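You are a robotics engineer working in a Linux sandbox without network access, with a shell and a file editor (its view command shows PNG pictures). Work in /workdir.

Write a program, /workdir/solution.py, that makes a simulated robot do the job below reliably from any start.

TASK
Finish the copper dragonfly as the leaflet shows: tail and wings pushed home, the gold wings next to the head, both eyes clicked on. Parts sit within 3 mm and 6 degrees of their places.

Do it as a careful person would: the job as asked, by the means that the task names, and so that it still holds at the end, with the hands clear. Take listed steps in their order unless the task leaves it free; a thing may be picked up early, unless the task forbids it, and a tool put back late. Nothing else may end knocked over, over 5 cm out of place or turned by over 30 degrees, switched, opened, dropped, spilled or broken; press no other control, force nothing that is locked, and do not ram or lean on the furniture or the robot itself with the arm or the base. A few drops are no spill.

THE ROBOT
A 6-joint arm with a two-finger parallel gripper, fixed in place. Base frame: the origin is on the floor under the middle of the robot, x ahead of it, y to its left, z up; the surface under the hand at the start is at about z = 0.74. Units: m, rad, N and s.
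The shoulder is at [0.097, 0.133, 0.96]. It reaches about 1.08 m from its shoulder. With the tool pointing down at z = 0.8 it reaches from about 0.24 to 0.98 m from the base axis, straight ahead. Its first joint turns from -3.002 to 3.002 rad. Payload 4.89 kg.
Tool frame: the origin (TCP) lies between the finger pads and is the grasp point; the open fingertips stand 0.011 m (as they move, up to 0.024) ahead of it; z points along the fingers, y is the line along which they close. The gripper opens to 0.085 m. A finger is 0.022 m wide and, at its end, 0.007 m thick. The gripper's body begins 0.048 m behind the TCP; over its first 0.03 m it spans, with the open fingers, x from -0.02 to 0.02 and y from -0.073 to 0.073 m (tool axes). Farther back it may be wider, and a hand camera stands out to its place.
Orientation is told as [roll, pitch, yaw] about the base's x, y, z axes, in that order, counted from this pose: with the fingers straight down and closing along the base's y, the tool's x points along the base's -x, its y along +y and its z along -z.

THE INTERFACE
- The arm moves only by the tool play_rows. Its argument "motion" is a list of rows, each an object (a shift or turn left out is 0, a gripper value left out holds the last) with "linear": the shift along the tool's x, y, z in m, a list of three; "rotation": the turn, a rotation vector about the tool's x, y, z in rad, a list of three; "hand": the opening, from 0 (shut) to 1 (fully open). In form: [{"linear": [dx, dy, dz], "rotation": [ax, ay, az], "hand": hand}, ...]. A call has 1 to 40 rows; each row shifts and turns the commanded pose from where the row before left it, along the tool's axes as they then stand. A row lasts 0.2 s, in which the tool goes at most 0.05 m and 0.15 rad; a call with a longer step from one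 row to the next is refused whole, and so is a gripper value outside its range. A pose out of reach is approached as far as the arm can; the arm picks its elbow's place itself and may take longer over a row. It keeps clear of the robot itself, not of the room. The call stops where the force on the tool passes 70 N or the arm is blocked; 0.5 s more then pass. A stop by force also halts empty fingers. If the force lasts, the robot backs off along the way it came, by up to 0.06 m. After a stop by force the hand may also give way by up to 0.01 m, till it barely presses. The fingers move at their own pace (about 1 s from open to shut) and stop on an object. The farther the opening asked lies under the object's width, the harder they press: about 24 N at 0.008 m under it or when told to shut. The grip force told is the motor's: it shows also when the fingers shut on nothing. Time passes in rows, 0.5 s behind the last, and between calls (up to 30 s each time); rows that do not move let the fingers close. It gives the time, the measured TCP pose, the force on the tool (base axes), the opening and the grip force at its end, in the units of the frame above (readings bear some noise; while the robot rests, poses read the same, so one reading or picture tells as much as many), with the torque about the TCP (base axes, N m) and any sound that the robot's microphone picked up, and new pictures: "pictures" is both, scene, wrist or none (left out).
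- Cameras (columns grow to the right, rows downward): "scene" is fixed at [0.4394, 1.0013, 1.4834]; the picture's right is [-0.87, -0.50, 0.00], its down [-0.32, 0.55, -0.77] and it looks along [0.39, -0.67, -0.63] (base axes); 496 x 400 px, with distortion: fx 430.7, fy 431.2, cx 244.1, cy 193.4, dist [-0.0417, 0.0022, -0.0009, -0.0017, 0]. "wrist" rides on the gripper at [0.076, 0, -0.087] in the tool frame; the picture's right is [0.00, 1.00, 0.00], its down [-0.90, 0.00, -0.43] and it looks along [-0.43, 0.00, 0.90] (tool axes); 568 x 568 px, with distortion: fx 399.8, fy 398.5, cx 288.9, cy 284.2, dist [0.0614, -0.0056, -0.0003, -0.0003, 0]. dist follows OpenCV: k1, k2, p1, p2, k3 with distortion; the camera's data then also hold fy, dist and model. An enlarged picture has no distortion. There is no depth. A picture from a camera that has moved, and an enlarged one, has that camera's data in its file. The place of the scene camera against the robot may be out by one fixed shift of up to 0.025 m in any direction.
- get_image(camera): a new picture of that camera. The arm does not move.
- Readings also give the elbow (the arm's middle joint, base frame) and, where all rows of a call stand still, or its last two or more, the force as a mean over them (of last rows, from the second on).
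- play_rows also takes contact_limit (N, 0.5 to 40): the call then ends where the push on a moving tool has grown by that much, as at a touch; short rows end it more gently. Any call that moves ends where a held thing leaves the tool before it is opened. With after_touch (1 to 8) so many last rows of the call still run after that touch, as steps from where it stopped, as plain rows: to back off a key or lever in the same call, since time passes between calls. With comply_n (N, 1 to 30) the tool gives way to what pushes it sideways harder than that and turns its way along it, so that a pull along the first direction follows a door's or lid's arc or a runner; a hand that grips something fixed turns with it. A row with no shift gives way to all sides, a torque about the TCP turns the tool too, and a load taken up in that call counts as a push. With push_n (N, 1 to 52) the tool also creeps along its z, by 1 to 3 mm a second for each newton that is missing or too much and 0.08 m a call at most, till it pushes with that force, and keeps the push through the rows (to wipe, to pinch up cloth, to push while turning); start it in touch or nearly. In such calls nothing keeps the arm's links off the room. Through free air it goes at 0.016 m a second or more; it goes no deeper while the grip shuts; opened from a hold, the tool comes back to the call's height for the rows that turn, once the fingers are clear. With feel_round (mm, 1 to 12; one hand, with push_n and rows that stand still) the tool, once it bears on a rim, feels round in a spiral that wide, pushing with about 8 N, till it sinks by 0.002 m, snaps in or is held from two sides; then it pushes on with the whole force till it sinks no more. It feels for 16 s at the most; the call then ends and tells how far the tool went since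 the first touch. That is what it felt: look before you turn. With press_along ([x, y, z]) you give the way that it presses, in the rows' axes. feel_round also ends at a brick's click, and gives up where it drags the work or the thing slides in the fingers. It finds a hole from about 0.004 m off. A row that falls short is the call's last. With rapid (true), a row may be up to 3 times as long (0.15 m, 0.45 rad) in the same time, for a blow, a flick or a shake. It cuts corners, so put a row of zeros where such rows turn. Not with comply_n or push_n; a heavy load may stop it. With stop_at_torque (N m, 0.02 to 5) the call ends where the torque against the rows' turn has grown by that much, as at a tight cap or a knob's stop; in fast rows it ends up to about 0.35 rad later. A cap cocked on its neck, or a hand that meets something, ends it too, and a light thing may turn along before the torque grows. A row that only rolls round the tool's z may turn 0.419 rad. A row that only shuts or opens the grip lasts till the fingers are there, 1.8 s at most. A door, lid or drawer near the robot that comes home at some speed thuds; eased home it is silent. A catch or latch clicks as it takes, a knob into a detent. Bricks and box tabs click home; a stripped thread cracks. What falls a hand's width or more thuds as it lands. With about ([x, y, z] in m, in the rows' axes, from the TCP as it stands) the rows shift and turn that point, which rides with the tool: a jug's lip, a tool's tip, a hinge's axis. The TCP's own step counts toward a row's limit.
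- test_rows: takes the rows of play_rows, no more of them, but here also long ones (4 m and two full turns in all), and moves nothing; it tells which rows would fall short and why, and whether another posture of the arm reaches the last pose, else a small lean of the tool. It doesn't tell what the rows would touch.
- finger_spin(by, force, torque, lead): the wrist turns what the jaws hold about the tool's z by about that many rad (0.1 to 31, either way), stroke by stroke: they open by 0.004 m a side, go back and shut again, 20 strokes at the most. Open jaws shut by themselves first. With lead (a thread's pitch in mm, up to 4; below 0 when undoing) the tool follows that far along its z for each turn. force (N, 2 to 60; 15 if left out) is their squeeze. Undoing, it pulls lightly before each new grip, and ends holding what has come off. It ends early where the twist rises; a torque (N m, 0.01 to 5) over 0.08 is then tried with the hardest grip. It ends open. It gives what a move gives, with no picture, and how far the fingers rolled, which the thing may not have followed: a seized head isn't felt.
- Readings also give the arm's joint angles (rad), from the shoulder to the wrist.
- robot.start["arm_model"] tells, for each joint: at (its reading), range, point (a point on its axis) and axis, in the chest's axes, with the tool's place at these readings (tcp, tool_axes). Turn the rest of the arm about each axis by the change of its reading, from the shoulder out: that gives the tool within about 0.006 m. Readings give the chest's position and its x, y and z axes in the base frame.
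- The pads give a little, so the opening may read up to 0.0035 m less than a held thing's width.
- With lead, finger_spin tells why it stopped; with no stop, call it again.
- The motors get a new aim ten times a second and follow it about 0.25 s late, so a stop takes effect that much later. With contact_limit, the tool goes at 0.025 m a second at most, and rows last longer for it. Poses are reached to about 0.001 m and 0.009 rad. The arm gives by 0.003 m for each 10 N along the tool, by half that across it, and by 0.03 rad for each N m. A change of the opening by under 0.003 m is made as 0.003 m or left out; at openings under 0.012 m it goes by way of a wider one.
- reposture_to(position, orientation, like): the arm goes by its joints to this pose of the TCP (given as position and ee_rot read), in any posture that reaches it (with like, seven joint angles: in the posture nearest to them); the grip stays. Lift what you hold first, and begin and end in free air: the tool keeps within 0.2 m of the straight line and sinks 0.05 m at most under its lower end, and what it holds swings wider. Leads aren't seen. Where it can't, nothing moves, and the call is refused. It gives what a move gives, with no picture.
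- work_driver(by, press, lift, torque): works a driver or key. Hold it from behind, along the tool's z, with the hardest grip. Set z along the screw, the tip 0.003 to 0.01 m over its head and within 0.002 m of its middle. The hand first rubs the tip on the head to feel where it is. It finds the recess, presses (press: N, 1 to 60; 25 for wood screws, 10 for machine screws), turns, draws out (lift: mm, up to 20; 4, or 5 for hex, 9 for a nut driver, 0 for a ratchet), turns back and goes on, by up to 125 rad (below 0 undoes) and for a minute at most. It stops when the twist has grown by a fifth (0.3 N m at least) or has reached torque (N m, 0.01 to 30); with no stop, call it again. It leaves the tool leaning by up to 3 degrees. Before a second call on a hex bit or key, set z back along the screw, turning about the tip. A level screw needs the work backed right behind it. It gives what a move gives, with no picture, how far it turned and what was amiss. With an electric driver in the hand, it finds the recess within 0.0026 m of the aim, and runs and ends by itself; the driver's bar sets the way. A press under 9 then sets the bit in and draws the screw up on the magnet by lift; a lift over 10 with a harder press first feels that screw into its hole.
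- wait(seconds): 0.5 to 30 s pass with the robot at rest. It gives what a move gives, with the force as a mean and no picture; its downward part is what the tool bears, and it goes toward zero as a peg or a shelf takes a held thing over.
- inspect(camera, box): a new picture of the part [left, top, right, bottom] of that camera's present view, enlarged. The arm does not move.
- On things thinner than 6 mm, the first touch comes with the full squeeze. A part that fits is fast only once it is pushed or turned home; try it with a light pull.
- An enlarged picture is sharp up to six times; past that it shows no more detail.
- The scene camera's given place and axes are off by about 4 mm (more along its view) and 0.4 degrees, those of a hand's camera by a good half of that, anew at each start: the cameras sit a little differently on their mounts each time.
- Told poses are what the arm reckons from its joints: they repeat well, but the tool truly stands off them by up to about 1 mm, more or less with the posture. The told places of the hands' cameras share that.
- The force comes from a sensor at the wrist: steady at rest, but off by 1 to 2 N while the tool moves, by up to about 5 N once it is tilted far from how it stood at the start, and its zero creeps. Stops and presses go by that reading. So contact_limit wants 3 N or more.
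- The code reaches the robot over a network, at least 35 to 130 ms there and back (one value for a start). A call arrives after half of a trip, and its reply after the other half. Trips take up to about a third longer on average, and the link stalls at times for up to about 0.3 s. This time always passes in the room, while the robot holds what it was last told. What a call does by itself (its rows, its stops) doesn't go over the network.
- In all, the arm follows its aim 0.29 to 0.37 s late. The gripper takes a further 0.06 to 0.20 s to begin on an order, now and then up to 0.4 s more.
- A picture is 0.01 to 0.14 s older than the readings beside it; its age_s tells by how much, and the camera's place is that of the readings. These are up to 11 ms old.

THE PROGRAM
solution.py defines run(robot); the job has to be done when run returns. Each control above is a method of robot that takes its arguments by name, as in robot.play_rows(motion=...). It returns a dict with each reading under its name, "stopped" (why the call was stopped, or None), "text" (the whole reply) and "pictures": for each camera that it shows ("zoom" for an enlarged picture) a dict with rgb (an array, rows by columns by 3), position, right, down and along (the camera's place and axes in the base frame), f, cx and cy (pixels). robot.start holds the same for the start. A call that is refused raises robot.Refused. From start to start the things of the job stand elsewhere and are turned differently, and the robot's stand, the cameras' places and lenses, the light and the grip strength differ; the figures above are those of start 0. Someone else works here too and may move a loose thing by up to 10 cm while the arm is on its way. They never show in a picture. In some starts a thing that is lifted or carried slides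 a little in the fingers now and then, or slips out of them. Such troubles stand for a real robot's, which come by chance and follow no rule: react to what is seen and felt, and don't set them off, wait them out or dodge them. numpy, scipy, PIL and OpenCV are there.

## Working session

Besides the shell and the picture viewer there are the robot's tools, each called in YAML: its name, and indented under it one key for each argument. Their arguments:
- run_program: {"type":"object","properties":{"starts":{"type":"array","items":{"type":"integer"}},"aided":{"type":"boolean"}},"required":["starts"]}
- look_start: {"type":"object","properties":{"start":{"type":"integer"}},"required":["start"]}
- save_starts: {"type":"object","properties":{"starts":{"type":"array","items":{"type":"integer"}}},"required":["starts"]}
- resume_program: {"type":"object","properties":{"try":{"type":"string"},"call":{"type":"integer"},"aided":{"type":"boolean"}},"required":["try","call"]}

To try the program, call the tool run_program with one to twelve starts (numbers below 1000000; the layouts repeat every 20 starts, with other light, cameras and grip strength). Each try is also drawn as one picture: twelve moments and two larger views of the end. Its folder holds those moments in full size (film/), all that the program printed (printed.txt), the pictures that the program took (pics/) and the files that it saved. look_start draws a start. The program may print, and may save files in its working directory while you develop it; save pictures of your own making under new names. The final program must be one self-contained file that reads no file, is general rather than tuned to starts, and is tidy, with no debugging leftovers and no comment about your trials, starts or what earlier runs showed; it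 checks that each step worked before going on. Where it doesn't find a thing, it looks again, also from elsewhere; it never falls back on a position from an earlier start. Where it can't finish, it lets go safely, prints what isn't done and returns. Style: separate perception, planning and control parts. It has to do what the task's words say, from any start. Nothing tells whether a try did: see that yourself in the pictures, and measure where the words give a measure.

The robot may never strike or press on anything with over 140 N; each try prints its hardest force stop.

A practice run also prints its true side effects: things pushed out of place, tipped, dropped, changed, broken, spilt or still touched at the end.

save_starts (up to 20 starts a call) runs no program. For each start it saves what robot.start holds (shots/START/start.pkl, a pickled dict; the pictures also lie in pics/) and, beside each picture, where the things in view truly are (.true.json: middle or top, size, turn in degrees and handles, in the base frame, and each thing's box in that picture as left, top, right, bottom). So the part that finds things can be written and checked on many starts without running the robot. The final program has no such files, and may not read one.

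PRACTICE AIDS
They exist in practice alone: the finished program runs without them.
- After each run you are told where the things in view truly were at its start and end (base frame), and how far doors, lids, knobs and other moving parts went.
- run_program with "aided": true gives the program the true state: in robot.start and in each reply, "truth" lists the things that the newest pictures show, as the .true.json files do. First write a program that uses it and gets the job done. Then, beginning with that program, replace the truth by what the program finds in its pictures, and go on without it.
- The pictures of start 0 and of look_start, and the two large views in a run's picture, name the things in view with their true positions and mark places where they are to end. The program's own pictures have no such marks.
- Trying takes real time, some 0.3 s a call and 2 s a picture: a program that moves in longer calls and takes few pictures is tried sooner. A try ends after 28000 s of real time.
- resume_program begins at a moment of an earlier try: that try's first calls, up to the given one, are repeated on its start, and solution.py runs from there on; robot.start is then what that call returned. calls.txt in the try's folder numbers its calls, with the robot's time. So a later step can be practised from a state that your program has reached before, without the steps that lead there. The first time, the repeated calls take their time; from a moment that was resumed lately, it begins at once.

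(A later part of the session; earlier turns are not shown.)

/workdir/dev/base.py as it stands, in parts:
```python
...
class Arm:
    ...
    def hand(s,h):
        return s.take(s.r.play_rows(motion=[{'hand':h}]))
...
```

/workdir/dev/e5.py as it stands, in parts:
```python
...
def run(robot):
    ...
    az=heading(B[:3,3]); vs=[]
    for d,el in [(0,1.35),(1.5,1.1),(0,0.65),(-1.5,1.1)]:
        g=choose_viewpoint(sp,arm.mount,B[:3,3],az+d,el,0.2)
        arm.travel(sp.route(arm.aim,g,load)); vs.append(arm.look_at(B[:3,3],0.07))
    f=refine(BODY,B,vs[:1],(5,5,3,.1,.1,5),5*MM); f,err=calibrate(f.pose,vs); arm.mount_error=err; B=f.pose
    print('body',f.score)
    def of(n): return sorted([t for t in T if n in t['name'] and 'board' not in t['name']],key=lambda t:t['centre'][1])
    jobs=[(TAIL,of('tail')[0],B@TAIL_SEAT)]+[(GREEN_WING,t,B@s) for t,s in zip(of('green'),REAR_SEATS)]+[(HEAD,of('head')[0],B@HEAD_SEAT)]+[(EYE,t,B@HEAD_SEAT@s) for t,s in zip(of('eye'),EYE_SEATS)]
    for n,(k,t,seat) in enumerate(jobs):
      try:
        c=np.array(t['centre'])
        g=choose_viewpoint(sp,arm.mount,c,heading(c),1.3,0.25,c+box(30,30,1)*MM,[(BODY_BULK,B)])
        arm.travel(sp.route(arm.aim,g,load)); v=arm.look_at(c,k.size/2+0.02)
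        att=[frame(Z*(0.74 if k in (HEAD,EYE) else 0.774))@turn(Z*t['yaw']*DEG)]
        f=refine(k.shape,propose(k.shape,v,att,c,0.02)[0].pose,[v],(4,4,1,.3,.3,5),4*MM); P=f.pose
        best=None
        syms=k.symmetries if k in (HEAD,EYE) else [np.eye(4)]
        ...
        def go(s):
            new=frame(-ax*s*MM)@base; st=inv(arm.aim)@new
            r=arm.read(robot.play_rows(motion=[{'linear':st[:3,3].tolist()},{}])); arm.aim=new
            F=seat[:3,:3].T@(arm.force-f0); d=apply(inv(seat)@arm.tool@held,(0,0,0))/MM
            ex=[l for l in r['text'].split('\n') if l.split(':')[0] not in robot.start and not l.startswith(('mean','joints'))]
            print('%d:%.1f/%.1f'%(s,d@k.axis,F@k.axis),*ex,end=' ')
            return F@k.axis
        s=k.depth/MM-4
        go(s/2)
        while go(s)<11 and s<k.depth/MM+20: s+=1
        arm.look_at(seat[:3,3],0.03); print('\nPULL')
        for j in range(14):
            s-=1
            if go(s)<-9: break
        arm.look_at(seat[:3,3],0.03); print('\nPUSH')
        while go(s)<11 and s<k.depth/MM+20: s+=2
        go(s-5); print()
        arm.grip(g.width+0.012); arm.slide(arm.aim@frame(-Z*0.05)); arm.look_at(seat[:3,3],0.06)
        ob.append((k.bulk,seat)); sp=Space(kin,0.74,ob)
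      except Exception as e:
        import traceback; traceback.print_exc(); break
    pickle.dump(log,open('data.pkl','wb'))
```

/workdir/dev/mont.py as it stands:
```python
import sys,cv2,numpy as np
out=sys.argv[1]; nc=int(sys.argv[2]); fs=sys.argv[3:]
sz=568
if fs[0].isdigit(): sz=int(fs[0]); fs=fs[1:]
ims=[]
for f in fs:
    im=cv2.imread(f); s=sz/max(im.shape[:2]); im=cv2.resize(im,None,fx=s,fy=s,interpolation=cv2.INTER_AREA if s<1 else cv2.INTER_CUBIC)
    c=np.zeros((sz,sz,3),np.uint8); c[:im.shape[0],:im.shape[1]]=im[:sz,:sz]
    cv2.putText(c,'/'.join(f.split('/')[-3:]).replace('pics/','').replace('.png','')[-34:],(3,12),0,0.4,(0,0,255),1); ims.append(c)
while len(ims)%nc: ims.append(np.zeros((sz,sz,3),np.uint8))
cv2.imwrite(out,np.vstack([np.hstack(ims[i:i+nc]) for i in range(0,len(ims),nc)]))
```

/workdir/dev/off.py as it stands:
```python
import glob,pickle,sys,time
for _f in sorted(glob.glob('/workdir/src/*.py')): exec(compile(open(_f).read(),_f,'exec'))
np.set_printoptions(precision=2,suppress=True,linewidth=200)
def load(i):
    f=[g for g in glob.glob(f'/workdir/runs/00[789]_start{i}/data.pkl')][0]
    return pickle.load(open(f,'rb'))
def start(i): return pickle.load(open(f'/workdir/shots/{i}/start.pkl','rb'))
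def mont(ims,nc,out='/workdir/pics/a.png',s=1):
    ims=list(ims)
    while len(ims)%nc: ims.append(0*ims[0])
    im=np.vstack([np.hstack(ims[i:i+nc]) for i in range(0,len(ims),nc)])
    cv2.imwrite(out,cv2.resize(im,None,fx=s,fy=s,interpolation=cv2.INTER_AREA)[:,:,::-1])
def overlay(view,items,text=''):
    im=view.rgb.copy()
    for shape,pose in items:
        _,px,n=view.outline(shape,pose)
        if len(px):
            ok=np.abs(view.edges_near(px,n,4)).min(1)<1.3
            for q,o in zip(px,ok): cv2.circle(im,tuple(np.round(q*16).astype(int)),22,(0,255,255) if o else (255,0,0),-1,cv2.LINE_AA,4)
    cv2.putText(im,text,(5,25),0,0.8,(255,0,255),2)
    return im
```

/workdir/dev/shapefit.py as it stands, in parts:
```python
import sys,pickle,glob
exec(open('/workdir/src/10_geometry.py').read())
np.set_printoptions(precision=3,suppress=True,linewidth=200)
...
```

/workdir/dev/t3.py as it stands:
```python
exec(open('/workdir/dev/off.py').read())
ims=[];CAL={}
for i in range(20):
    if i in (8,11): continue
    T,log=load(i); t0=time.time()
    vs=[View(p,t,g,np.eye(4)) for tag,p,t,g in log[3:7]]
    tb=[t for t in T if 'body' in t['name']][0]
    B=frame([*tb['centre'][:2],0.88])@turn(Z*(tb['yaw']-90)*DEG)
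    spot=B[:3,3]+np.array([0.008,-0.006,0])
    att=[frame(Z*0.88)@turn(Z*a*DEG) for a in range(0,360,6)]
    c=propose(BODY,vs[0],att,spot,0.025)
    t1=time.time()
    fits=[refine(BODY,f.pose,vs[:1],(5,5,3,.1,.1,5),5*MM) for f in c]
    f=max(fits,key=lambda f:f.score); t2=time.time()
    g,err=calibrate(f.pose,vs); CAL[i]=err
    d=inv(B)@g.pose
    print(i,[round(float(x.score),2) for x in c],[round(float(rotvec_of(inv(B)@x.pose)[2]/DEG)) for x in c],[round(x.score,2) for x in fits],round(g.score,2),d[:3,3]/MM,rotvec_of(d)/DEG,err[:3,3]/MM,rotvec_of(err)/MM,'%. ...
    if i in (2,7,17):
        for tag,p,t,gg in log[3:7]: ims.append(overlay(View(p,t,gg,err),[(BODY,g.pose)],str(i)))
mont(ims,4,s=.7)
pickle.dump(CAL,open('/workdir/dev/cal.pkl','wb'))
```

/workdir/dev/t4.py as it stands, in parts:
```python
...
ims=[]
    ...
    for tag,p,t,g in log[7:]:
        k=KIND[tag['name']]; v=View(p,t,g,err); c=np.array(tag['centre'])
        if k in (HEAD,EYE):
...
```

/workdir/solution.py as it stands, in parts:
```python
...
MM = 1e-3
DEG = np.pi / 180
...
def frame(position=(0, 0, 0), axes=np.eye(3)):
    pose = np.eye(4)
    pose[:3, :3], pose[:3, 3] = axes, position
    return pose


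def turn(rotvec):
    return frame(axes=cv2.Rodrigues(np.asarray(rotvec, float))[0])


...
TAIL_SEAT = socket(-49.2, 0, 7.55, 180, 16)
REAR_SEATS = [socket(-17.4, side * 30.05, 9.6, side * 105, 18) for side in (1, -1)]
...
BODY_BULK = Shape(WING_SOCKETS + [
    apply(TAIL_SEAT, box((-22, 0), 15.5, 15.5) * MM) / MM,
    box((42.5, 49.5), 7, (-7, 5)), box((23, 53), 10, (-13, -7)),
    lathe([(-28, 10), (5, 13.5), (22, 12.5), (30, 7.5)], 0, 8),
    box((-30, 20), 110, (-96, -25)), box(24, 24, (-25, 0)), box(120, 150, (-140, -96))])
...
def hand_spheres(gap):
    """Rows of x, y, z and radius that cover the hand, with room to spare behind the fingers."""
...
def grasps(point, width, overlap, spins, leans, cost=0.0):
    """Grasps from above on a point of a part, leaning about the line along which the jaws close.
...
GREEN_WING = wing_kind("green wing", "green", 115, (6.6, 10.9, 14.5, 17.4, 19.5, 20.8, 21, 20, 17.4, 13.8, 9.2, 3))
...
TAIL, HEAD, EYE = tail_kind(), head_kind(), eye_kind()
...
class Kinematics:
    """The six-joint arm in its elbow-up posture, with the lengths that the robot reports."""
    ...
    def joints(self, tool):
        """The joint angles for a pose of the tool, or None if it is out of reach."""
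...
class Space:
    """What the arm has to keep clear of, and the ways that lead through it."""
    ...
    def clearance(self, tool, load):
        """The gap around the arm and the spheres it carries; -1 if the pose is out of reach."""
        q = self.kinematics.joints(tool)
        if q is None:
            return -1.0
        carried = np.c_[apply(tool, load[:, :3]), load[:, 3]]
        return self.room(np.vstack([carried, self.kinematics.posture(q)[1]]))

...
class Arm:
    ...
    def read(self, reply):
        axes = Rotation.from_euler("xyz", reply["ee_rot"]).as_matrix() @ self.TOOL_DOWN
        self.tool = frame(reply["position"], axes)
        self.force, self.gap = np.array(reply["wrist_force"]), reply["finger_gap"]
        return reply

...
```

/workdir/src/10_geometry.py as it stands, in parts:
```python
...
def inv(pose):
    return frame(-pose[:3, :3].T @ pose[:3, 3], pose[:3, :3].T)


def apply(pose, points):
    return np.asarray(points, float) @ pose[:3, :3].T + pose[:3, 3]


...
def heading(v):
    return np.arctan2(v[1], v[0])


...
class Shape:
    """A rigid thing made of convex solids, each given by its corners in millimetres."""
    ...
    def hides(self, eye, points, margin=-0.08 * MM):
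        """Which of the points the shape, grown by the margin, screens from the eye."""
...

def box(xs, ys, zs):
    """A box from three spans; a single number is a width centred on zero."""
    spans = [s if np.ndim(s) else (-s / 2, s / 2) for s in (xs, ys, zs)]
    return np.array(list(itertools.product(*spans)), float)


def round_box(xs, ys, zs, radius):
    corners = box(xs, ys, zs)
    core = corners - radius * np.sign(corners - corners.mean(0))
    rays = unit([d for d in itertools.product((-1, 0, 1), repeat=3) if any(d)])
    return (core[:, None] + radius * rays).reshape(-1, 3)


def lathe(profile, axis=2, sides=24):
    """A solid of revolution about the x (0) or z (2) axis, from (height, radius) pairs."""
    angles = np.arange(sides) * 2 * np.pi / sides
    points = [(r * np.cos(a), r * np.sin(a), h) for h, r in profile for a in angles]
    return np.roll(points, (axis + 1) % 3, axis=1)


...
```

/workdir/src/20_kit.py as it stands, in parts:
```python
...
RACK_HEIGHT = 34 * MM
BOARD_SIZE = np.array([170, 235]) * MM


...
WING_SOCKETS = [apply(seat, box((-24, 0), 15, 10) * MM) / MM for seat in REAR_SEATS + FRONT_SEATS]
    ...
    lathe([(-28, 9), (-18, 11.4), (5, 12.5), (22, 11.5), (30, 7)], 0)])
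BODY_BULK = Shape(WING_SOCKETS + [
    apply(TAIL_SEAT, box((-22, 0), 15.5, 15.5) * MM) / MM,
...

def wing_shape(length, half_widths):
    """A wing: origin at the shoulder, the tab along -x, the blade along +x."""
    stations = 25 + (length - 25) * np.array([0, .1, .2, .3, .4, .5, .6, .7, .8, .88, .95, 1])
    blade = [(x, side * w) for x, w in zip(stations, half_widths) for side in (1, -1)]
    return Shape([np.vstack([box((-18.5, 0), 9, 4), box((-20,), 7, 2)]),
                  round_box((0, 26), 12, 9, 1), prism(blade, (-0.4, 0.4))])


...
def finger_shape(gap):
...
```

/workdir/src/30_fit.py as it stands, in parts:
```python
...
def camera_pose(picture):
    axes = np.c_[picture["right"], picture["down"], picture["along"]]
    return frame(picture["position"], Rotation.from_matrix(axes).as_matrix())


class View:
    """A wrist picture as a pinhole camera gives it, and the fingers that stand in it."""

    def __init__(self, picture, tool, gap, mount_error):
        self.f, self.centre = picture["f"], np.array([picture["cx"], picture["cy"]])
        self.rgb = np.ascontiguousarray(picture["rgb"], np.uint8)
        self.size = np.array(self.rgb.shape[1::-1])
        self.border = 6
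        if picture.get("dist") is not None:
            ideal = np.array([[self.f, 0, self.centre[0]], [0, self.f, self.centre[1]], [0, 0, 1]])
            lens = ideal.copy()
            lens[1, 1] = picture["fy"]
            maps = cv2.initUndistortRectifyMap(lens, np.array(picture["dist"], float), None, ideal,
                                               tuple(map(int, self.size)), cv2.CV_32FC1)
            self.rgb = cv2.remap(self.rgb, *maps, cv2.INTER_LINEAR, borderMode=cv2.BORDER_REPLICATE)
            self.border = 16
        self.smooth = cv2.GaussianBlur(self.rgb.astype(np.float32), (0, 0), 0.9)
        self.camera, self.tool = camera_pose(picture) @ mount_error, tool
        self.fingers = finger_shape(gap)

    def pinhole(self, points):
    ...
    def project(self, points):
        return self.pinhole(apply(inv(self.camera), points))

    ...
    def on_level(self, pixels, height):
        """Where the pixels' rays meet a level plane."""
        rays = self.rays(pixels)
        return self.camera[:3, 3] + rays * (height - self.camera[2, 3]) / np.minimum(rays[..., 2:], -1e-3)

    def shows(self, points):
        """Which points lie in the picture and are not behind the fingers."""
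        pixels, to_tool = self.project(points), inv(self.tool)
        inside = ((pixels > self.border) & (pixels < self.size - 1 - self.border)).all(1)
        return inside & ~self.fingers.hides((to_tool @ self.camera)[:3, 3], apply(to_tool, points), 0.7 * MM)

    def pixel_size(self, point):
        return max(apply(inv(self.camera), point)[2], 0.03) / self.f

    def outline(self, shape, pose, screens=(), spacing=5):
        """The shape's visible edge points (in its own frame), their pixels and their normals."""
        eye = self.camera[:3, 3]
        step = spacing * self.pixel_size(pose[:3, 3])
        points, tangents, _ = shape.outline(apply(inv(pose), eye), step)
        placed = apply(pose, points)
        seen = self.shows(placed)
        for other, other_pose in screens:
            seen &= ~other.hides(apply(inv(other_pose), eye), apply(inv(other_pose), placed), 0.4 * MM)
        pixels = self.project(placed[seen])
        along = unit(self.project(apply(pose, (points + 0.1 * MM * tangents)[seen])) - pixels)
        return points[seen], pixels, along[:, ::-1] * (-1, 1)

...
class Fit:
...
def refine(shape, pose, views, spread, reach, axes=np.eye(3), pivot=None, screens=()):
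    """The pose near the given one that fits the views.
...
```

View /workdir/runs/012_start0/film.png

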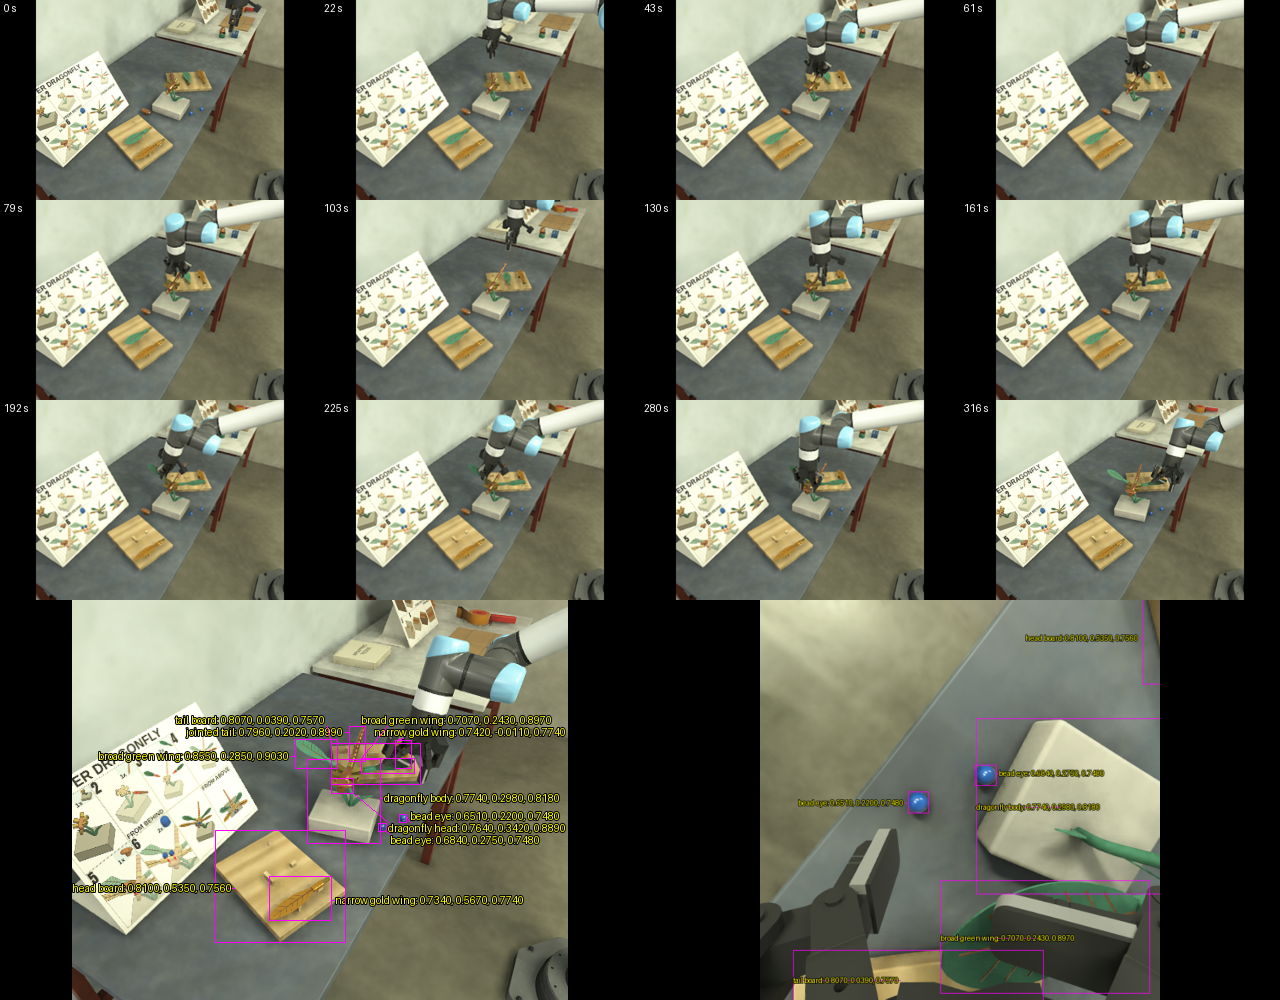

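```bash
cd /workdir && python3 - <<'E'
s=open('/workdir/dev/e5.py').read()
s=s.replace("    for n,(k,t,seat) in enumerate(jobs):","    jobs=jobs[3:]\n    for n,(k,t,seat) in enumerate(jobs):")
s=s.replace("while go(s)<11 and s<k.depth/MM+20: s+=1","while go(s)<(11 if k is HEAD else 19) and s<k.depth/MM+18: s+=1")
s=s.replace("for j in range(14):","for j in range(0 if k is HEAD else 22):")
s=s.replace("while go(s)<11 and s<k.depth/MM+20: s+=2","while go(s)<13 and s<k.depth/MM+20: s+=2")
open('/workdir/dev/e5b.py','w').write(s)
E
cat src/*.py dev/e5b.py > solution.py
cat > /tmp/a.py <<'E'
exec(open('/workdir/dev/off.py').read())
kin=Kinematics(start(0)); B=frame((.787,.286,.88))@turn(Z*92*DEG)
sp=Space(kin,.74,[(BODY_BULK,B),(TAIL.bulk,B@TAIL_SEAT)]+[(GREEN_WING.bulk,B@s) for s in REAR_SEATS])
for s in EYE.symmetries:
    t=frame((.651,.22,.74))@s@EYE.grasps[3].tool; h=hand_spheres(.031)
    if sp.clearance(t,h)>0: print(round(sp.clearance(t,h)/MM,1),round(sp.clearance(frame(Z*.04)@t,h)/MM,1),round(kin.joints(t)[5],2))
E
python3 /tmp/a.py
```

```text
0.4 -22.3 1.53
2.4 -20.3 1.26
0.5 -14.0 1.0
```

run_program:
  starts: [0]
  aided: true

```text
start 0: the program ran to its end; ended at 250 s after 201 calls; force stops 0; side effects: none; picture: runs/013_start0/film.png
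truly, at the start (base frame, m): dragonfly body middle [0.787, 0.286, 0.817], turned -178.0 degrees; narrow gold wing middle [0.734, 0.567, 0.774], turned 71.0 degrees; narrow gold wing middle [0.74, -0.013, 0.774], turned -55.0 degrees; broad green wing middle [0.812, 0.532, 0.774], turned 71.0 degrees; broad green wing middle [0.806, 0.042, 0.774], turned -55.0 degrees; jointed tail middle [0.877, 0.088, 0.774], turned -55.0 degrees; dragonfly head middle [0.874, 0.38, 0.754], turned -180.0 degrees; bead eye middle [0.684, 0.275, 0.748], turned 151.0 degrees; bead eye middle [0.651, 0.22, 0.748], turned 22.0 degrees; tail board middle [0.805, 0.038, 0.757], turned -55.0 degrees
truly, at the end (base frame, m): dragonfly body middle [0.787, 0.286, 0.817], turned -178.0 degrees; narrow gold wing middle [0.734, 0.567, 0.774], turned 71.0 degrees; narrow gold wing middle [0.74, -0.013, 0.774], turned -55.0 degrees; broad green wing middle [0.812, 0.532, 0.774], turned 71.0 degrees; broad green wing middle [0.806, 0.042, 0.774], turned -55.0 degrees; jointed tail middle [0.877, 0.088, 0.774], turned -55.0 degrees; dragonfly head middle [0.786, 0.332, 0.887], turned -175.0 degrees; bead eye middle [0.799, 0.334, 0.904], turned 172.0 degrees; bead eye middle [0.772, 0.331, 0.904], turned 43.0 degrees; head board middle [0.81, 0.535, 0.756], turned -109.0 degrees; tail board middle [0.805, 0.038, 0.757], turned -55.0 degrees; dragonfly leaflet middle [1.082, 0.578, 0.873], turned -91.0 degrees
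body 0.935856992639327
== head grasp 7 0.8679245283018868
None [-0.   0.9  0.3] [-0.2  0.4  0.8]
gap 49.2 [0.4 0.5 3.3]
4:12.1/-0.4 8:8.0/-0.7 9:6.9/0.2 10:5.6/-0.1 11:4.7/0.3 12:4.8/-0.0 13:3.5/0.2 14:2.2/-0.1 15:1.0/-0.5 16:0.5/1.3 17:0.5/2.2 18:0.5/4.7 19:0.5/6.2 20:0.5/8.1 21:0.4/9.6 22:0.4/11.6 
PULL

PUSH
22:0.4/11.7 24:0.4/15.0 19:0.4/6.1 
== eye grasp 0 0.989010989010989
None [-0.2  1.4  0.5] [0.1 0.7 0.9]
gap 16.5 [0.1 0.7 0.8]
1:9.2/0.3 2:7.9/0.3 3:6.8/0.5 4:6.0/0.2 5:5.6/1.6 6:5.3/2.6 7:5.0/4.6 8:4.9/6.3 9:4.6/8.2 10:4.5/10.1 11:4.3/11.1 12:3.6/11.3 13:2.3/11.1 14:-0.3/8.7 15:-0.4/10.0 16:-0.5/11.6 17:-0.7/12.9 18:-0.9/13.2 19:-1.9/13.3 heard: snap 20:-2.1/15.1 21:-2.3/16.8 22:-2.7/18.6 23:-2.7/18.3 24:-2.8/20.7 
PULL
23:-2.8/20.5 22:-2.7/19.5 21:-2.7/17.3 20:-2.7/15.3 19:-2.7/13.2 18:-2.7/10.9 17:-2.7/9.9 16:-2.7/8.0 15:-2.6/6.0 14:-2.5/4.3 13:-2.5/3.1 12:-2.4/0.8 11:-2.2/-0.5 10:-2.0/-2.3 9:-1.2/-2.6 8:-0.4/-3.4 7:0.4/-2.9 6:1.2/-3.0 5:2.2/-2.4 4:4.0/-2.4 3:5.0/-2.5 2:6.2/-2.2 
PUSH
2:6.4/-2.2 4:6.4/0.6 6:4.5/1.4 8:2.7/2.4 10:0.5/2.3 12:-0.7/2.9 14:-2.3/3.5 16:-2.4/7.9 18:-2.5/11.6 20:-2.6/15.3 15:-2.5/6.3 
== eye grasp 0 0.967391304347826
None [-0.2  1.3  0.8] [0.3 0.7 0.6]
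gap 16.799999999999997 [0.2 0.8 0.8]
1:9.5/0.1 2:8.5/0.1 3:7.4/0.3 4:6.2/0.5 5:5.7/1.2 6:5.5/4.1 7:5.4/4.3 8:5.1/5.7 9:5.1/7.3 10:4.9/9.3 11:4.8/10.8 12:4.4/10.8 13:4.2/12.0 14:3.5/12.9 15:-0.6/7.6 heard: snap 16:-0.8/9.6 17:-0.8/11.4 18:-1.3/12.6 19:-1.3/13.2 20:-1.4/14.3 21:-1.6/16.4 22:-2.1/16.6 23:-2.5/18.4 24:-2.5/20.1 
PULL
23:-2.5/18.7 22:-2.5/16.4 21:-2.4/14.6 20:-2.4/12.9 19:-2.4/11.2 18:-2.4/9.6 17:-2.3/8.1 16:-2.3/7.9 15:-2.2/6.2 14:-2.4/4.3 13:-2.3/2.3 12:-2.3/1.0 11:-2.2/-1.0 10:-1.3/-2.6 9:-0.6/-2.8 8:0.6/-3.3 7:0.9/-3.0 6:2.0/-3.2 5:3.0/-3.8 4:3.6/-3.6 3:4.5/-3.7 2:4.9/-4.4 
PUSH
2:5.3/-4.2 4:5.5/-1.4 6:5.3/1.6 8:4.7/3.3 10:2.6/3.5 12:0.7/4.0 14:-1.2/4.0 16:-1.9/6.6 18:-2.0/10.1 20:-2.3/13.5 15:-2.2/5.1
```

```bash
cd /workdir && head -c 900 runs/013_start0/printed.txt; cd runs/013_start0/pics; python3 /workdir/dev/mont.py /workdir/pics/a.png 6 320 $(ls *.png | tail -12)
```

```text
body 0.935856992639327
== head grasp 7 0.8679245283018868
None [-0.   0.9  0.3] [-0.2  0.4  0.8]
gap 49.2 [0.4 0.5 3.3]
4:12.1/-0.4 8:8.0/-0.7 9:6.9/0.2 10:5.6/-0.1 11:4.7/0.3 12:4.8/-0.0 13:3.5/0.2 14:2.2/-0.1 15:1.0/-0.5 16:0.5/1.3 17:0.5/2.2 18:0.5/4.7 19:0.5/6.2 20:0.5/8.1 21:0.4/9.6 22:0.4/11.6 
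PULL

PUSH
22:0.4/11.7 24:0.4/15.0 19:0.4/6.1 
== eye grasp 0 0.989010989010989
None [-0.2  1.4  0.5] [0.1 0.7 0.9]
gap 16.5 [0.1 0.7 0.8]
1:9.2/0.3 2:7.9/0.3 3:6.8/0.5 4:6.0/0.2 5:5.6/1.6 6:5.3/2.6 7:5.0/4.6 8:4.9/6.3 9:4.6/8.2 10:4.5/10.1 11:4.3/11.1 12:3.6/11.3 13:2.3/11.1 14:-0.3/8.7 15:-0.4/10.0 16:-0.5/11.6 17:-0.7/12.9 18:-0.9/13.2 19:-1.9/13.3 heard: snap 20:-2.1/15.1 21:-2.3/16.8 22:-2.7/18.6 23:-2.7/18.3 24:-2.8/20.7 
PULL
23:-2.8/20.5 22:-2.7/19.5 21:-2.7/17.3 20:-2.7/15.3 19:-2.7/13.2 18:-2.7/10.9 17:-2.7/9.9 16:-2.7/8.0 15:-2.6/6.0 14:-2.5/4.3 13:-2.5/3.1 12:-2.4/0.8 11:-2.2/-0.
```

View /workdir/pics/a.png

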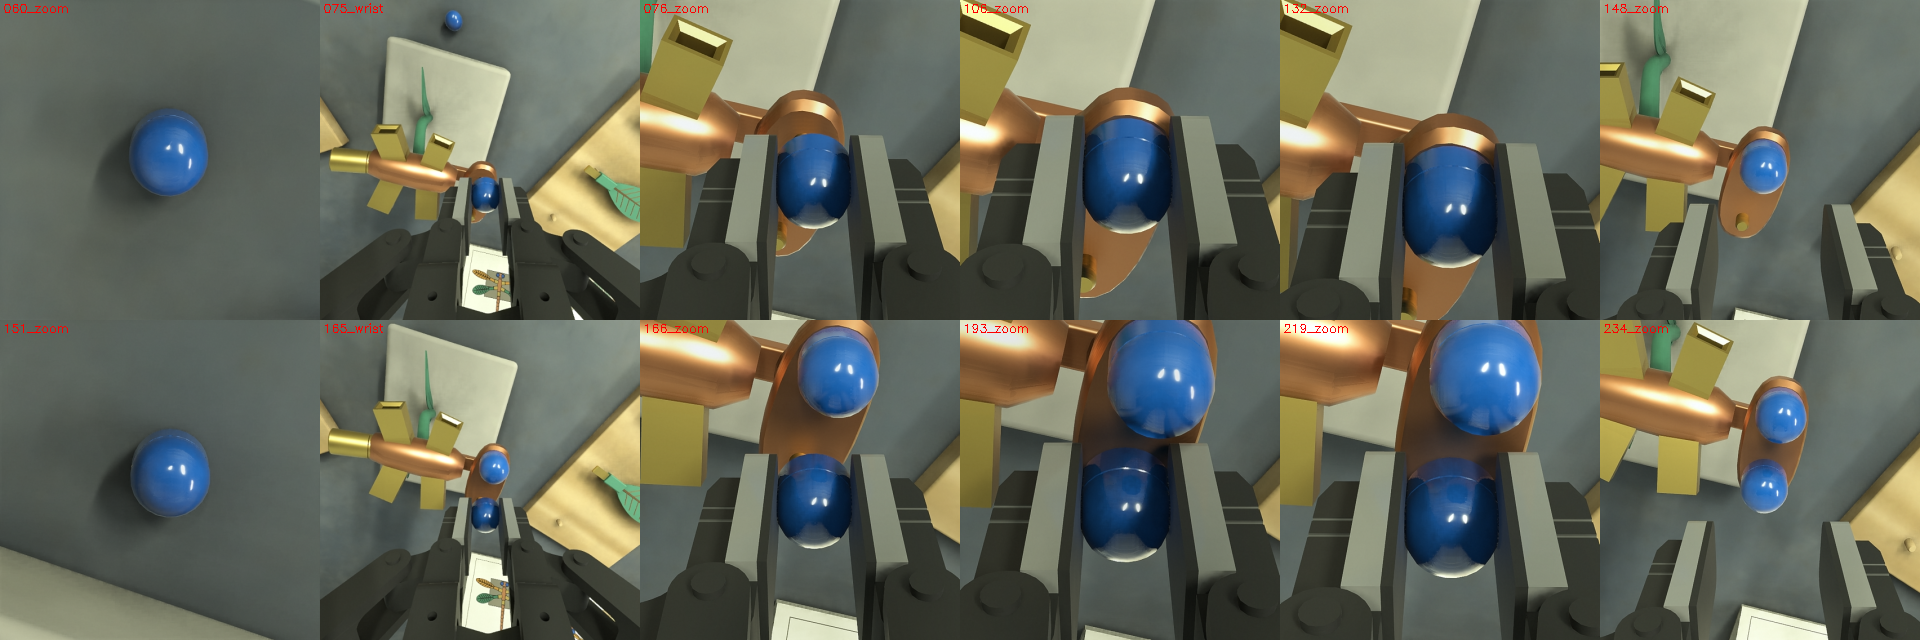

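```bash
cd /workdir
python3 - <<'E'
s=open('/workdir/src/20_kit.py').read()
s=s.replace('''BOARD_SIZE = np.array([170, 235]) * MM
''','''FULL_GAP = 85 * MM
''')
a=s.index("BODY_BULK = "); b=s.index("def wing_shape")
s=s[:a]+'''STONE = Shape([round_box(120, 150, (-140, -96), 3)])
BODY_BULK = Shape(WING_SOCKETS + [
    apply(TAIL_SEAT, box((-22, 0), 15.5, 15.5) * MM) / MM,
    box((42.5, 49.5), 7, (-7, 5)), box((23, 53), 10, (-13, -7)),
    lathe([(-28, 10), (5, 13.5), (22, 12.5), (30, 7.5)], 0, 8),
    box((-30, 20), 110, (-96, -25)), box(24, 24, (-25, 0)), box(120, 150, (-140, -96))])

# The leaflet's frame lies in the middle of the sheet's lower edge; the sheet leans toward +x.
SHEET = Shape([np.vstack([box((0, 1), 420, (0,)), box((133, 134), 420, (265,))])])
LEAFLET_BULK = Shape([np.vstack([box((-2, 200), 426, (0,)), box((126, 142), 440, (272,))])])

# A board's frame lies on the table under its middle, with the gold wing's rack toward -y.
BOARD = Shape([box(170, 235, (0, 18))])


def board_bulk(side):
    """A board with its posts; the wings on it point toward +x (side 1) or -x (side -1)."""
    posts = [box((-52, -37), (y - 5, y + 5), (18, 29)) for y in (-82, 3)]
    posts += [box((14, 24), (y - 16, y + 16), (18, 32)) for y in (-82, 3)]
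    if side > 0:
        posts += [box((x - 5, x + 5), (74, 102), (18, 35)) for x in (-42, 45)]
    else:
        posts += [box((-42, -34), (83, 91), (18, 33))]
    return Shape([solid * (side, 1, 1) for solid in posts + [box(170, 235, (0, 18))]])


'''+s[b:]
open('/workdir/src/20_kit.py','w').write(s)

s=open('/workdir/src/30_fit.py').read()
s=s.replace('''    """A wrist picture as a pinhole camera gives it, and the fingers that stand in it."""

    def __init__(self, picture, tool, gap, mount_error):''','''    """A wrist picture as a pinhole camera gives it; `hand` lists the shapes that stand in it."""

    def __init__(self, picture, mount_error, hand):''')
s=s.replace('''        self.camera, self.tool = camera_pose(picture) @ mount_error, tool
        self.fingers = finger_shape(gap)
''','''        self.camera, self.hand = camera_pose(picture) @ mount_error, hand
''')
s=s.replace('''        """Which points lie in the picture and are not behind the fingers."""
        pixels, to_tool = self.project(points), inv(self.tool)
        inside = ((pixels > self.border) & (pixels < self.size - 1 - self.border)).all(1)
        return inside & ~self.fingers.hides((to_tool @ self.camera)[:3, 3], apply(to_tool, points), 0.7 * MM)
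''','''        """Which points lie in the picture and are not behind the hand."""
        pixels = self.project(points)
        inside = ((pixels > self.border) & (pixels < self.size - 1 - self.border)).all(1)
        return inside & ~screened(self.hand, self.camera[:3, 3], points, 0.7 * MM)

    def covered(self, things, margin):
        """A mask of the pixels that the things take up, grown by a margin in pixels."""
        mask = np.zeros(self.rgb.shape[:2], np.uint8)
        for shape, pose in things:
            for solid in shape.solids:
                pixels = np.clip(self.project(apply(pose, solid)), -9000, 9000)
                cv2.fillConvexPoly(mask, cv2.convexHull(pixels.astype(np.int32)), 1)
        return cv2.dilate(mask, disc(margin)) > 0
''')
s=s.replace('''        seen = self.shows(placed)
        for other, other_pose in screens:
            seen &= ~other.hides(apply(inv(other_pose), eye), apply(inv(other_pose), placed), 0.4 * MM)
''','''        seen = self.shows(placed) & ~screened(screens, eye, placed)
''')
s=s.replace('''class View:''','''def disc(radius):
    return cv2.getStructuringElement(cv2.MORPH_ELLIPSE, (2 * radius + 1,) * 2)


class View:''')
open('/workdir/src/30_fit.py','w').write(s)

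s=open('/workdir/src/10_geometry.py').read()
s=s.replace('''def box(xs, ys, zs):''','''def screened(things, eye, points, margin=0.4 * MM):
    """Which of the points any of the things, pairs of a shape and a pose, hides from the eye."""
    hidden = np.zeros(len(points), bool)
    for shape, pose in things:
        hidden |= shape.hides(apply(inv(pose), eye), apply(inv(pose), points), margin)
    return hidden


def box(xs, ys, zs):''')
s=s.replace('''def apply(pose, points):''','''def rigid(pose):
    """The pose rid of the rounding errors that long chains of products gather."""
    return frame(pose[:3, 3], Rotation.from_matrix(pose[:3, :3]).as_matrix())


def apply(pose, points):''')
open('/workdir/src/10_geometry.py','w').write(s)
E
cat > src/40_survey.py <<'E'


def colour_masks(view, table_colour):
    """Sorts the pixels by their colour as compared with the table's."""
    tone = np.log((view.smooth + 8) / (table_colour + 8)).astype(np.float32)
    red, yellow, light = tone[..., 0] - tone[..., 1], tone[..., 1] - tone[..., 2], tone.mean(2)
    grey = (np.abs(red) < 0.11) & (yellow > -0.15) & (yellow < 0.2)
    blank = cv2.morphologyEx(light, cv2.MORPH_CLOSE, disc(3))
    printed = cv2.dilate(((blank - light > 0.15) & (blank > 0.55)).astype(np.uint8), disc(18)) > 0
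    return {"gold": (red > 0.2) & (yellow > 0.55),
            "green": (red < -0.18) & (yellow > 0),
            "copper": (red > 0.29) & (yellow > 0.1) & (yellow < 0.55) & (yellow < 1.3 * red),
            "blue": (yellow < -0.22) & (red < -0.15),
            "wood": (red > 0.09) & (red < 0.29) & (yellow > 0.18) & (yellow < 0.55) & (light > 0),
            "stone": grey & (light > 0.17),
            "paper": grey & (light > 0.5) & printed,
            "table": (np.abs(red) < 0.07) & (np.abs(yellow) < 0.08) & (light > -0.7) & (light < 0.3)}


def lattice(xs, ys, z):
    return np.array([(x, y, z) for x in xs for y in ys]) * MM


def rim(half_x, half_y, z):
    steps = np.linspace(-0.8, 0.8, 5)
    return np.vstack([lattice((-half_x, half_x), steps * half_y, z), lattice(steps * half_x, (-half_y, half_y), z)])


class Survey:
    """Wide views of the table, and where in them the things roughly are."""

    CELL = 5 * MM
    GRID = np.stack(np.meshgrid(np.arange(0.2, 1.45, CELL), np.arange(-0.7, 1.1, CELL), [0], indexing="ij"), -1)[:, :, 0]

    # A pattern lists colours, points of a thing that should (or should not) show them, and a weight.
    LEAFLET = [(["paper"], lattice([z / 2], np.linspace(-200, 200, 11), z), 0.25) for z in (10, 40, 100, 170)] + [
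        (["paper"], lattice([-12, -40], np.linspace(-200, 200, 9), 0), -0.5),
        (["paper"], lattice([5], (-225, 225), 10), -0.25), (["paper"], lattice([50], (-225, 225), 100), -0.1)]
    BOARD = [(["wood"], lattice((-76, -40, 0, 40, 76), (-110, -45, 45, 110), 18), 1),
             (["wood"], rim(97, 130, 18), -0.7)]
    BODY = [(["stone"], rim(50, 65, 44), 0.5), (["stone"], rim(82, 97, 44), -0.4),
            (["copper"], lattice((-16, -8, 0, 8, 16), (-5, 5), 145), 0.5)]

    def __init__(self, views, table, table_colour=None):
        self.views, self.table = views, table
        if table_colour is None:
            table_colour = np.median(np.vstack([self.middle_band(view) for view in views]), axis=0)
        self.table_colour = table_colour
        self.masks = [colour_masks(view, table_colour) for view in views]
        self.open = [~view.covered(view.hand, 6) for view in views]

    @staticmethod
    def middle_band(view):
        rows = len(view.smooth)
        return view.smooth[rows // 4:rows * 4 // 7].reshape(-1, 3)

    def layer(self, colours, height):
        """A map of a level: the share of the views that show one of the colours at each cell."""
        hits = seen = 0
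        for view, masks, open_ in zip(self.views, self.masks, self.open):
            pixels = view.project(self.GRID + Z * (self.table + height)).astype(np.float32)
            wanted = open_ & np.any([masks[colour] for colour in colours], axis=0)
            hits = hits + cv2.remap(wanted.astype(np.float32), pixels, None, cv2.INTER_LINEAR)
            seen = seen + cv2.remap(open_.astype(np.float32), pixels, None, cv2.INTER_LINEAR)
        return hits / np.maximum(seen, 1)

    def match(self, pattern, count=1):
        """The places on the table, well apart, where the pattern fits best."""
        rows, columns = self.GRID.shape[:2]
        pad, yaws = 60, np.arange(0, 360, 4) * DEG
        votes = np.zeros((len(yaws), rows, columns), np.float32)
        for colours, points, weight in pattern:
            layer = np.pad(self.layer(colours, points[0, 2]), pad) * (weight / len(points))
            for vote, yaw in zip(votes, yaws):
                for i, j, _ in np.round(apply(turn(Z * yaw), points) / self.CELL).astype(int) + pad:
                    vote += layer[i:i + rows, j:j + columns]
        found = []
        for _ in range(count):
            k, i, j = np.unravel_index(votes.argmax(), votes.shape)
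            found.append(Fit(frame(self.GRID[i, j] + Z * self.table) @ turn(Z * yaws[k]), float(votes[k, i, j])))
            votes[:, np.linalg.norm(self.GRID - self.GRID[i, j], axis=2) < 0.16] = -1
        return found

    def fixtures(self, pattern, shape, count):
        """The poses of big things that stand flat on the table."""
        return [refine(shape, fit.pose, self.views, (6, 6, 0.1, 0.01, 0.01, 3), 10 * MM).pose
                for fit in self.match(pattern, count) if fit.score > 0.35]

    def spots(self, colour, height, known):
        """The middles of the patches of a colour that the known things don't explain, biggest first."""
        found = []
        for view, masks, open_ in zip(self.views, self.masks, self.open):
            mask = (masks[colour] & open_ & ~view.covered(known, 4)).astype(np.uint8)
            mask = cv2.morphologyEx(cv2.morphologyEx(mask, cv2.MORPH_OPEN, disc(1)), cv2.MORPH_CLOSE, disc(3))
            _, _, stats, middles = cv2.connectedComponentsWithStats(mask)
            for pixels, middle in zip(stats[1:, cv2.CC_STAT_AREA], middles[1:]):
                spot = view.on_level(middle, self.table + height)
                if pixels >= 12 and 0.3 < np.hypot(*spot[:2]) < 1.2:
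                    found.append((pixels * view.pixel_size(spot) ** 2, spot))
        return [spot for _, spot in sorted(found, key=lambda patch: -patch[0])]

    def clearings(self, radius):
        """Points with bare table all round them."""
        bare = cv2.morphologyEx((self.layer(["table"], 0) > 0.45).astype(np.uint8), cv2.MORPH_CLOSE, disc(1))
        inner = cv2.erode(bare, disc(int(radius / self.CELL)), borderValue=0) > 0
        return self.GRID[::4, ::4][inner[::4, ::4]] + Z * self.table
E
cat >> dev/off.py <<'E'
def mkview(p,tool,gap,err=np.eye(4)): return View(p,err,[(finger_shape(gap),tool)])
E
sed -i 's/View(p,t,g,/mkview(p,t,g,/; s/View(p,t,gg,/mkview(p,t,gg,/' dev/t3.py dev/t4.py
cat > dev/t5.py <<'E'
exec(open('/workdir/dev/off.py').read())
CAL=pickle.load(open('/workdir/dev/cal.pkl','rb')); ims=[]
for i in range(20):
    T,log=load(i); t0=time.time()
    S=Survey([mkview(p,t,g,CAL.get(i,np.eye(4))) for tag,p,t,g in log[:3]],0.74)
    def P(t): return frame([*t['centre'][:2],.74])@turn(Z*t['yaw']*DEG)
    def rel(t,pose): d=inv(P(t))@pose; return '(%.0f %.0f %.0f)'%(*(d[:2,3]/MM),heading(d[:3,0])/DEG)
    tl=[t for t in T if 'leaf' in t['name']][0]; tb=[t for t in T if 'body' in t['name']][0]
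    L=S.match(S.LEAFLET,2); Lf=S.fixtures(S.LEAFLET,SHEET,1); Bd=S.match(S.BOARD,3); Bf=S.fixtures(S.BOARD,BOARD,2); Bo=S.match(S.BODY,2)
    o='%d L %.2f/%.2f %s B %.2f %.2f/%.2f '%(i,L[0].score,L[1].score,rel(tl,Lf[0]) if Lf else None,*[b.score for b in Bd])
    for b in Bf: o+=rel(min([t for t in T if 'board' in t['name']],key=lambda t:np.linalg.norm(t['centre']-b[:3,3])),b)
    o+=' body %.2f/%.2f %s'%(Bo[0].score,Bo[1].score,rel(tb,Bo[0].pose))
    B=frame(Z*.14)@Bo[0].pose
    for c,ns in dict(gold=['gold'],green=['green'],copper=['jointed','fly head'],blue=['eye']).items():
        sp=S.spots(c,0.02,[(BODY,B)]+[(LEAFLET_BULK,l) for l in Lf]); ts=[t for t in T if any(n in t['name'] for n in ns)]
        o+=' '+c[:2]+':'
        for s in sp:
            d=[np.linalg.norm((s-t['centre'])[:2]) for t in ts]; o+= 'ab'[np.argmin(d)%2] if min(d)<0.035 else '.'
    print(o,'rmin %.2f'%min(np.hypot(*t['centre'][:2]) for t in T),'%.1f'%(time.time()-t0))
    im=np.dstack([S.layer(['wood','paper'],0),S.layer(['stone'],0),S.layer(['table'],0)*.7]); 
    for c in S.clearings(0.06): im[int(round((c[0]-.2)/.005)),int(round((c[1]+.7)/.005))]=1
    ims.append((im*255).astype(np.uint8))
mont(ims,5)
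E
python3 dev/t5.py
```

```text
0 L 0.53/0.50 (0 -94 90) B 1.00 0.96/0.36 (-1 -2 180)(-1 -0 180) body 0.74/0.50 (-3 -4 -98) go:bbaa gr:bbaa... co:..a.a.bb bl:baba rmin 0.69 2.1
1 L 0.62/0.61 (-106 39 32) B 1.00 0.90/0.46 (2 -3 -179)(1 -2 180) body 0.88/0.49 (-1 7 -92) go:baa gr:baa... co:a.bb.. bl:b rmin 0.54 1.9
2 L 0.66/0.59 (3 -96 90) B 1.00 0.93/0.36 (1 -2 180)(1 -3 180) body 0.81/0.50 (-2 -8 90) go:bba. gr:bbaa. co:..aa.bb bl:abb rmin 0.56 2.0
3 L 0.64/0.61 (1 -94 90) B 0.95 0.92/0.36 (-1 -1 -180)(-2 -2 180) body 0.97/0.50 (2 8 -89) go:bbaa gr:aabb. co:.aa.bb. bl:aba rmin 0.58 2.2
4 L 0.59/0.57 (1 -94 90) B 0.87 0.85/0.34 (0 -1 180)(0 -0 180) body 0.91/0.50 (-2 -2 -93) go:aabb gr:aabb. co:.abba bl:aba rmin 0.57 1.9
5 L 0.73/0.63 (190 90 -179) B 1.00 0.83/0.41 (1 -1 180)(1 -2 180) body 0.82/0.45 (3 -5 86) go:aabb gr:baab... co:aa....bb. bl:aabba rmin 0.62 2.1
6 L 0.68/0.56 (4 -94 90) B 0.98 0.88/0.34 (2 1 180)(2 -0 -180) body 0.84/0.47 (2 -6 95) go:bbaa gr:baba. co:aa.bb.... bl:bbaaba rmin 0.62 1.9
7 L 0.63/0.54 (-4 -95 90) B 1.00 0.88/0.37 (-3 -1 -179)(-2 -1 180) body 0.88/0.50 (-5 -6 -95) go:bbaa gr:bbaa. co:..aabb.. bl:babba rmin 0.64 2.2
8 L 0.67/0.65 (202 83 -175) B 1.00 0.88/0.34 (1 -1 180)(2 -2 -1) body 0.98/0.51 (-2 3 -98) go:bbaa gr:baba.. co:aabb.......... bl:a.. rmin 0.50 1.9
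9 L 0.69/0.68 (178 144 -168) B 1.00 0.90/0.43 (-2 -1 -180)(-1 -2 -180) body 0.92/0.50 (-1 3 -94) go:bbaa gr:bbaa.. co:..aabb... bl:baabb.. rmin 0.66 2.1
10 L 0.71/0.64 (207 53 -177) B 1.00 1.00/0.33 (4 -2 180)(1 -2 180) body 0.85/0.50 (2 -7 91) go:bbaa gr:bbaa. co:..aabb. bl:abab rmin 0.64 1.8
11 L 0.67/0.63 (2 -91 90) B 1.00 0.97/0.43 (0 2 -180)(2 1 -180) body 0.93/0.58 (-2 -3 -86) go:bbaa gr:bbaa.. co:..aabb bl:baab rmin 0.62 1.7
12 L 0.66/0.61 (178 46 165) B 0.99 0.73/0.51 (0 0 -180)(-0 8 -180) body 0.83/0.57 (2 3 -98) go:aab gr:bbaa.. co:.aa.bb..... bl:aab. rmin 0.54 2.0
13 L 0.76/0.61 (6 -86 93) B 0.90 0.88/0.35 (1 1 -180)(0 -0 180) body 0.91/0.44 (0 5 86) go:baba gr:aabb.. co:.aabb bl:bb rmin 0.55 2.1
14 L 0.61/0.58 (1 -95 90) B 1.00 0.87/0.44 (-0 -1 180)(-1 -1 180) body 0.96/0.51 (-0 3 94) go:baa. gr:bbaa.. co:a.abb.... bl:aabab rmin 0.60 2.4
15 L 0.64/0.61 (198 49 -175) B 1.00 0.94/0.47 (-0 -3 -180)(-2 -3 -180) body 0.86/0.50 (-3 -3 -90) go:baab gr:bbaa.. co:.aa.bb bl:abbaab rmin 0.71 2.4
16 L 0.73/0.62 (2 -94 90) B 1.00 0.85/0.50 (-1 -1 180)(-1 -2 179) body 0.88/0.60 (4 8 89) go:bab gr:bbaa co:..aa.bb bl:bbb rmin 0.54 2.1
17 L 0.73/0.64 (205 120 180) B 1.00 0.90/0.34 (2 -2 -180)(3 -2 180) body 0.89/0.49 (1 -20 87) go:aab. gr:aab.. co:.abbb...... bl:bbaba. rmin 0.66 2.1
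18 L 0.62/0.58 (210 92 -179) B 1.00 0.84/0.32 (2 -3 -180)(0 1 0) body 0.87/0.54 (-0 -0 -98) go:bbaa gr:bbaa.. co:.aa.bb. bl:abab rmin 0.73 2.1
19 L 0.78/0.64 (196 95 -179) B 1.00 0.90/0.34 (2 -2 180)(0 -3 180) body 0.79/0.51 (2 5 94) go:bbaa gr:bbaa. co:..aabb.... bl:abba rmin 0.66 2.3
```

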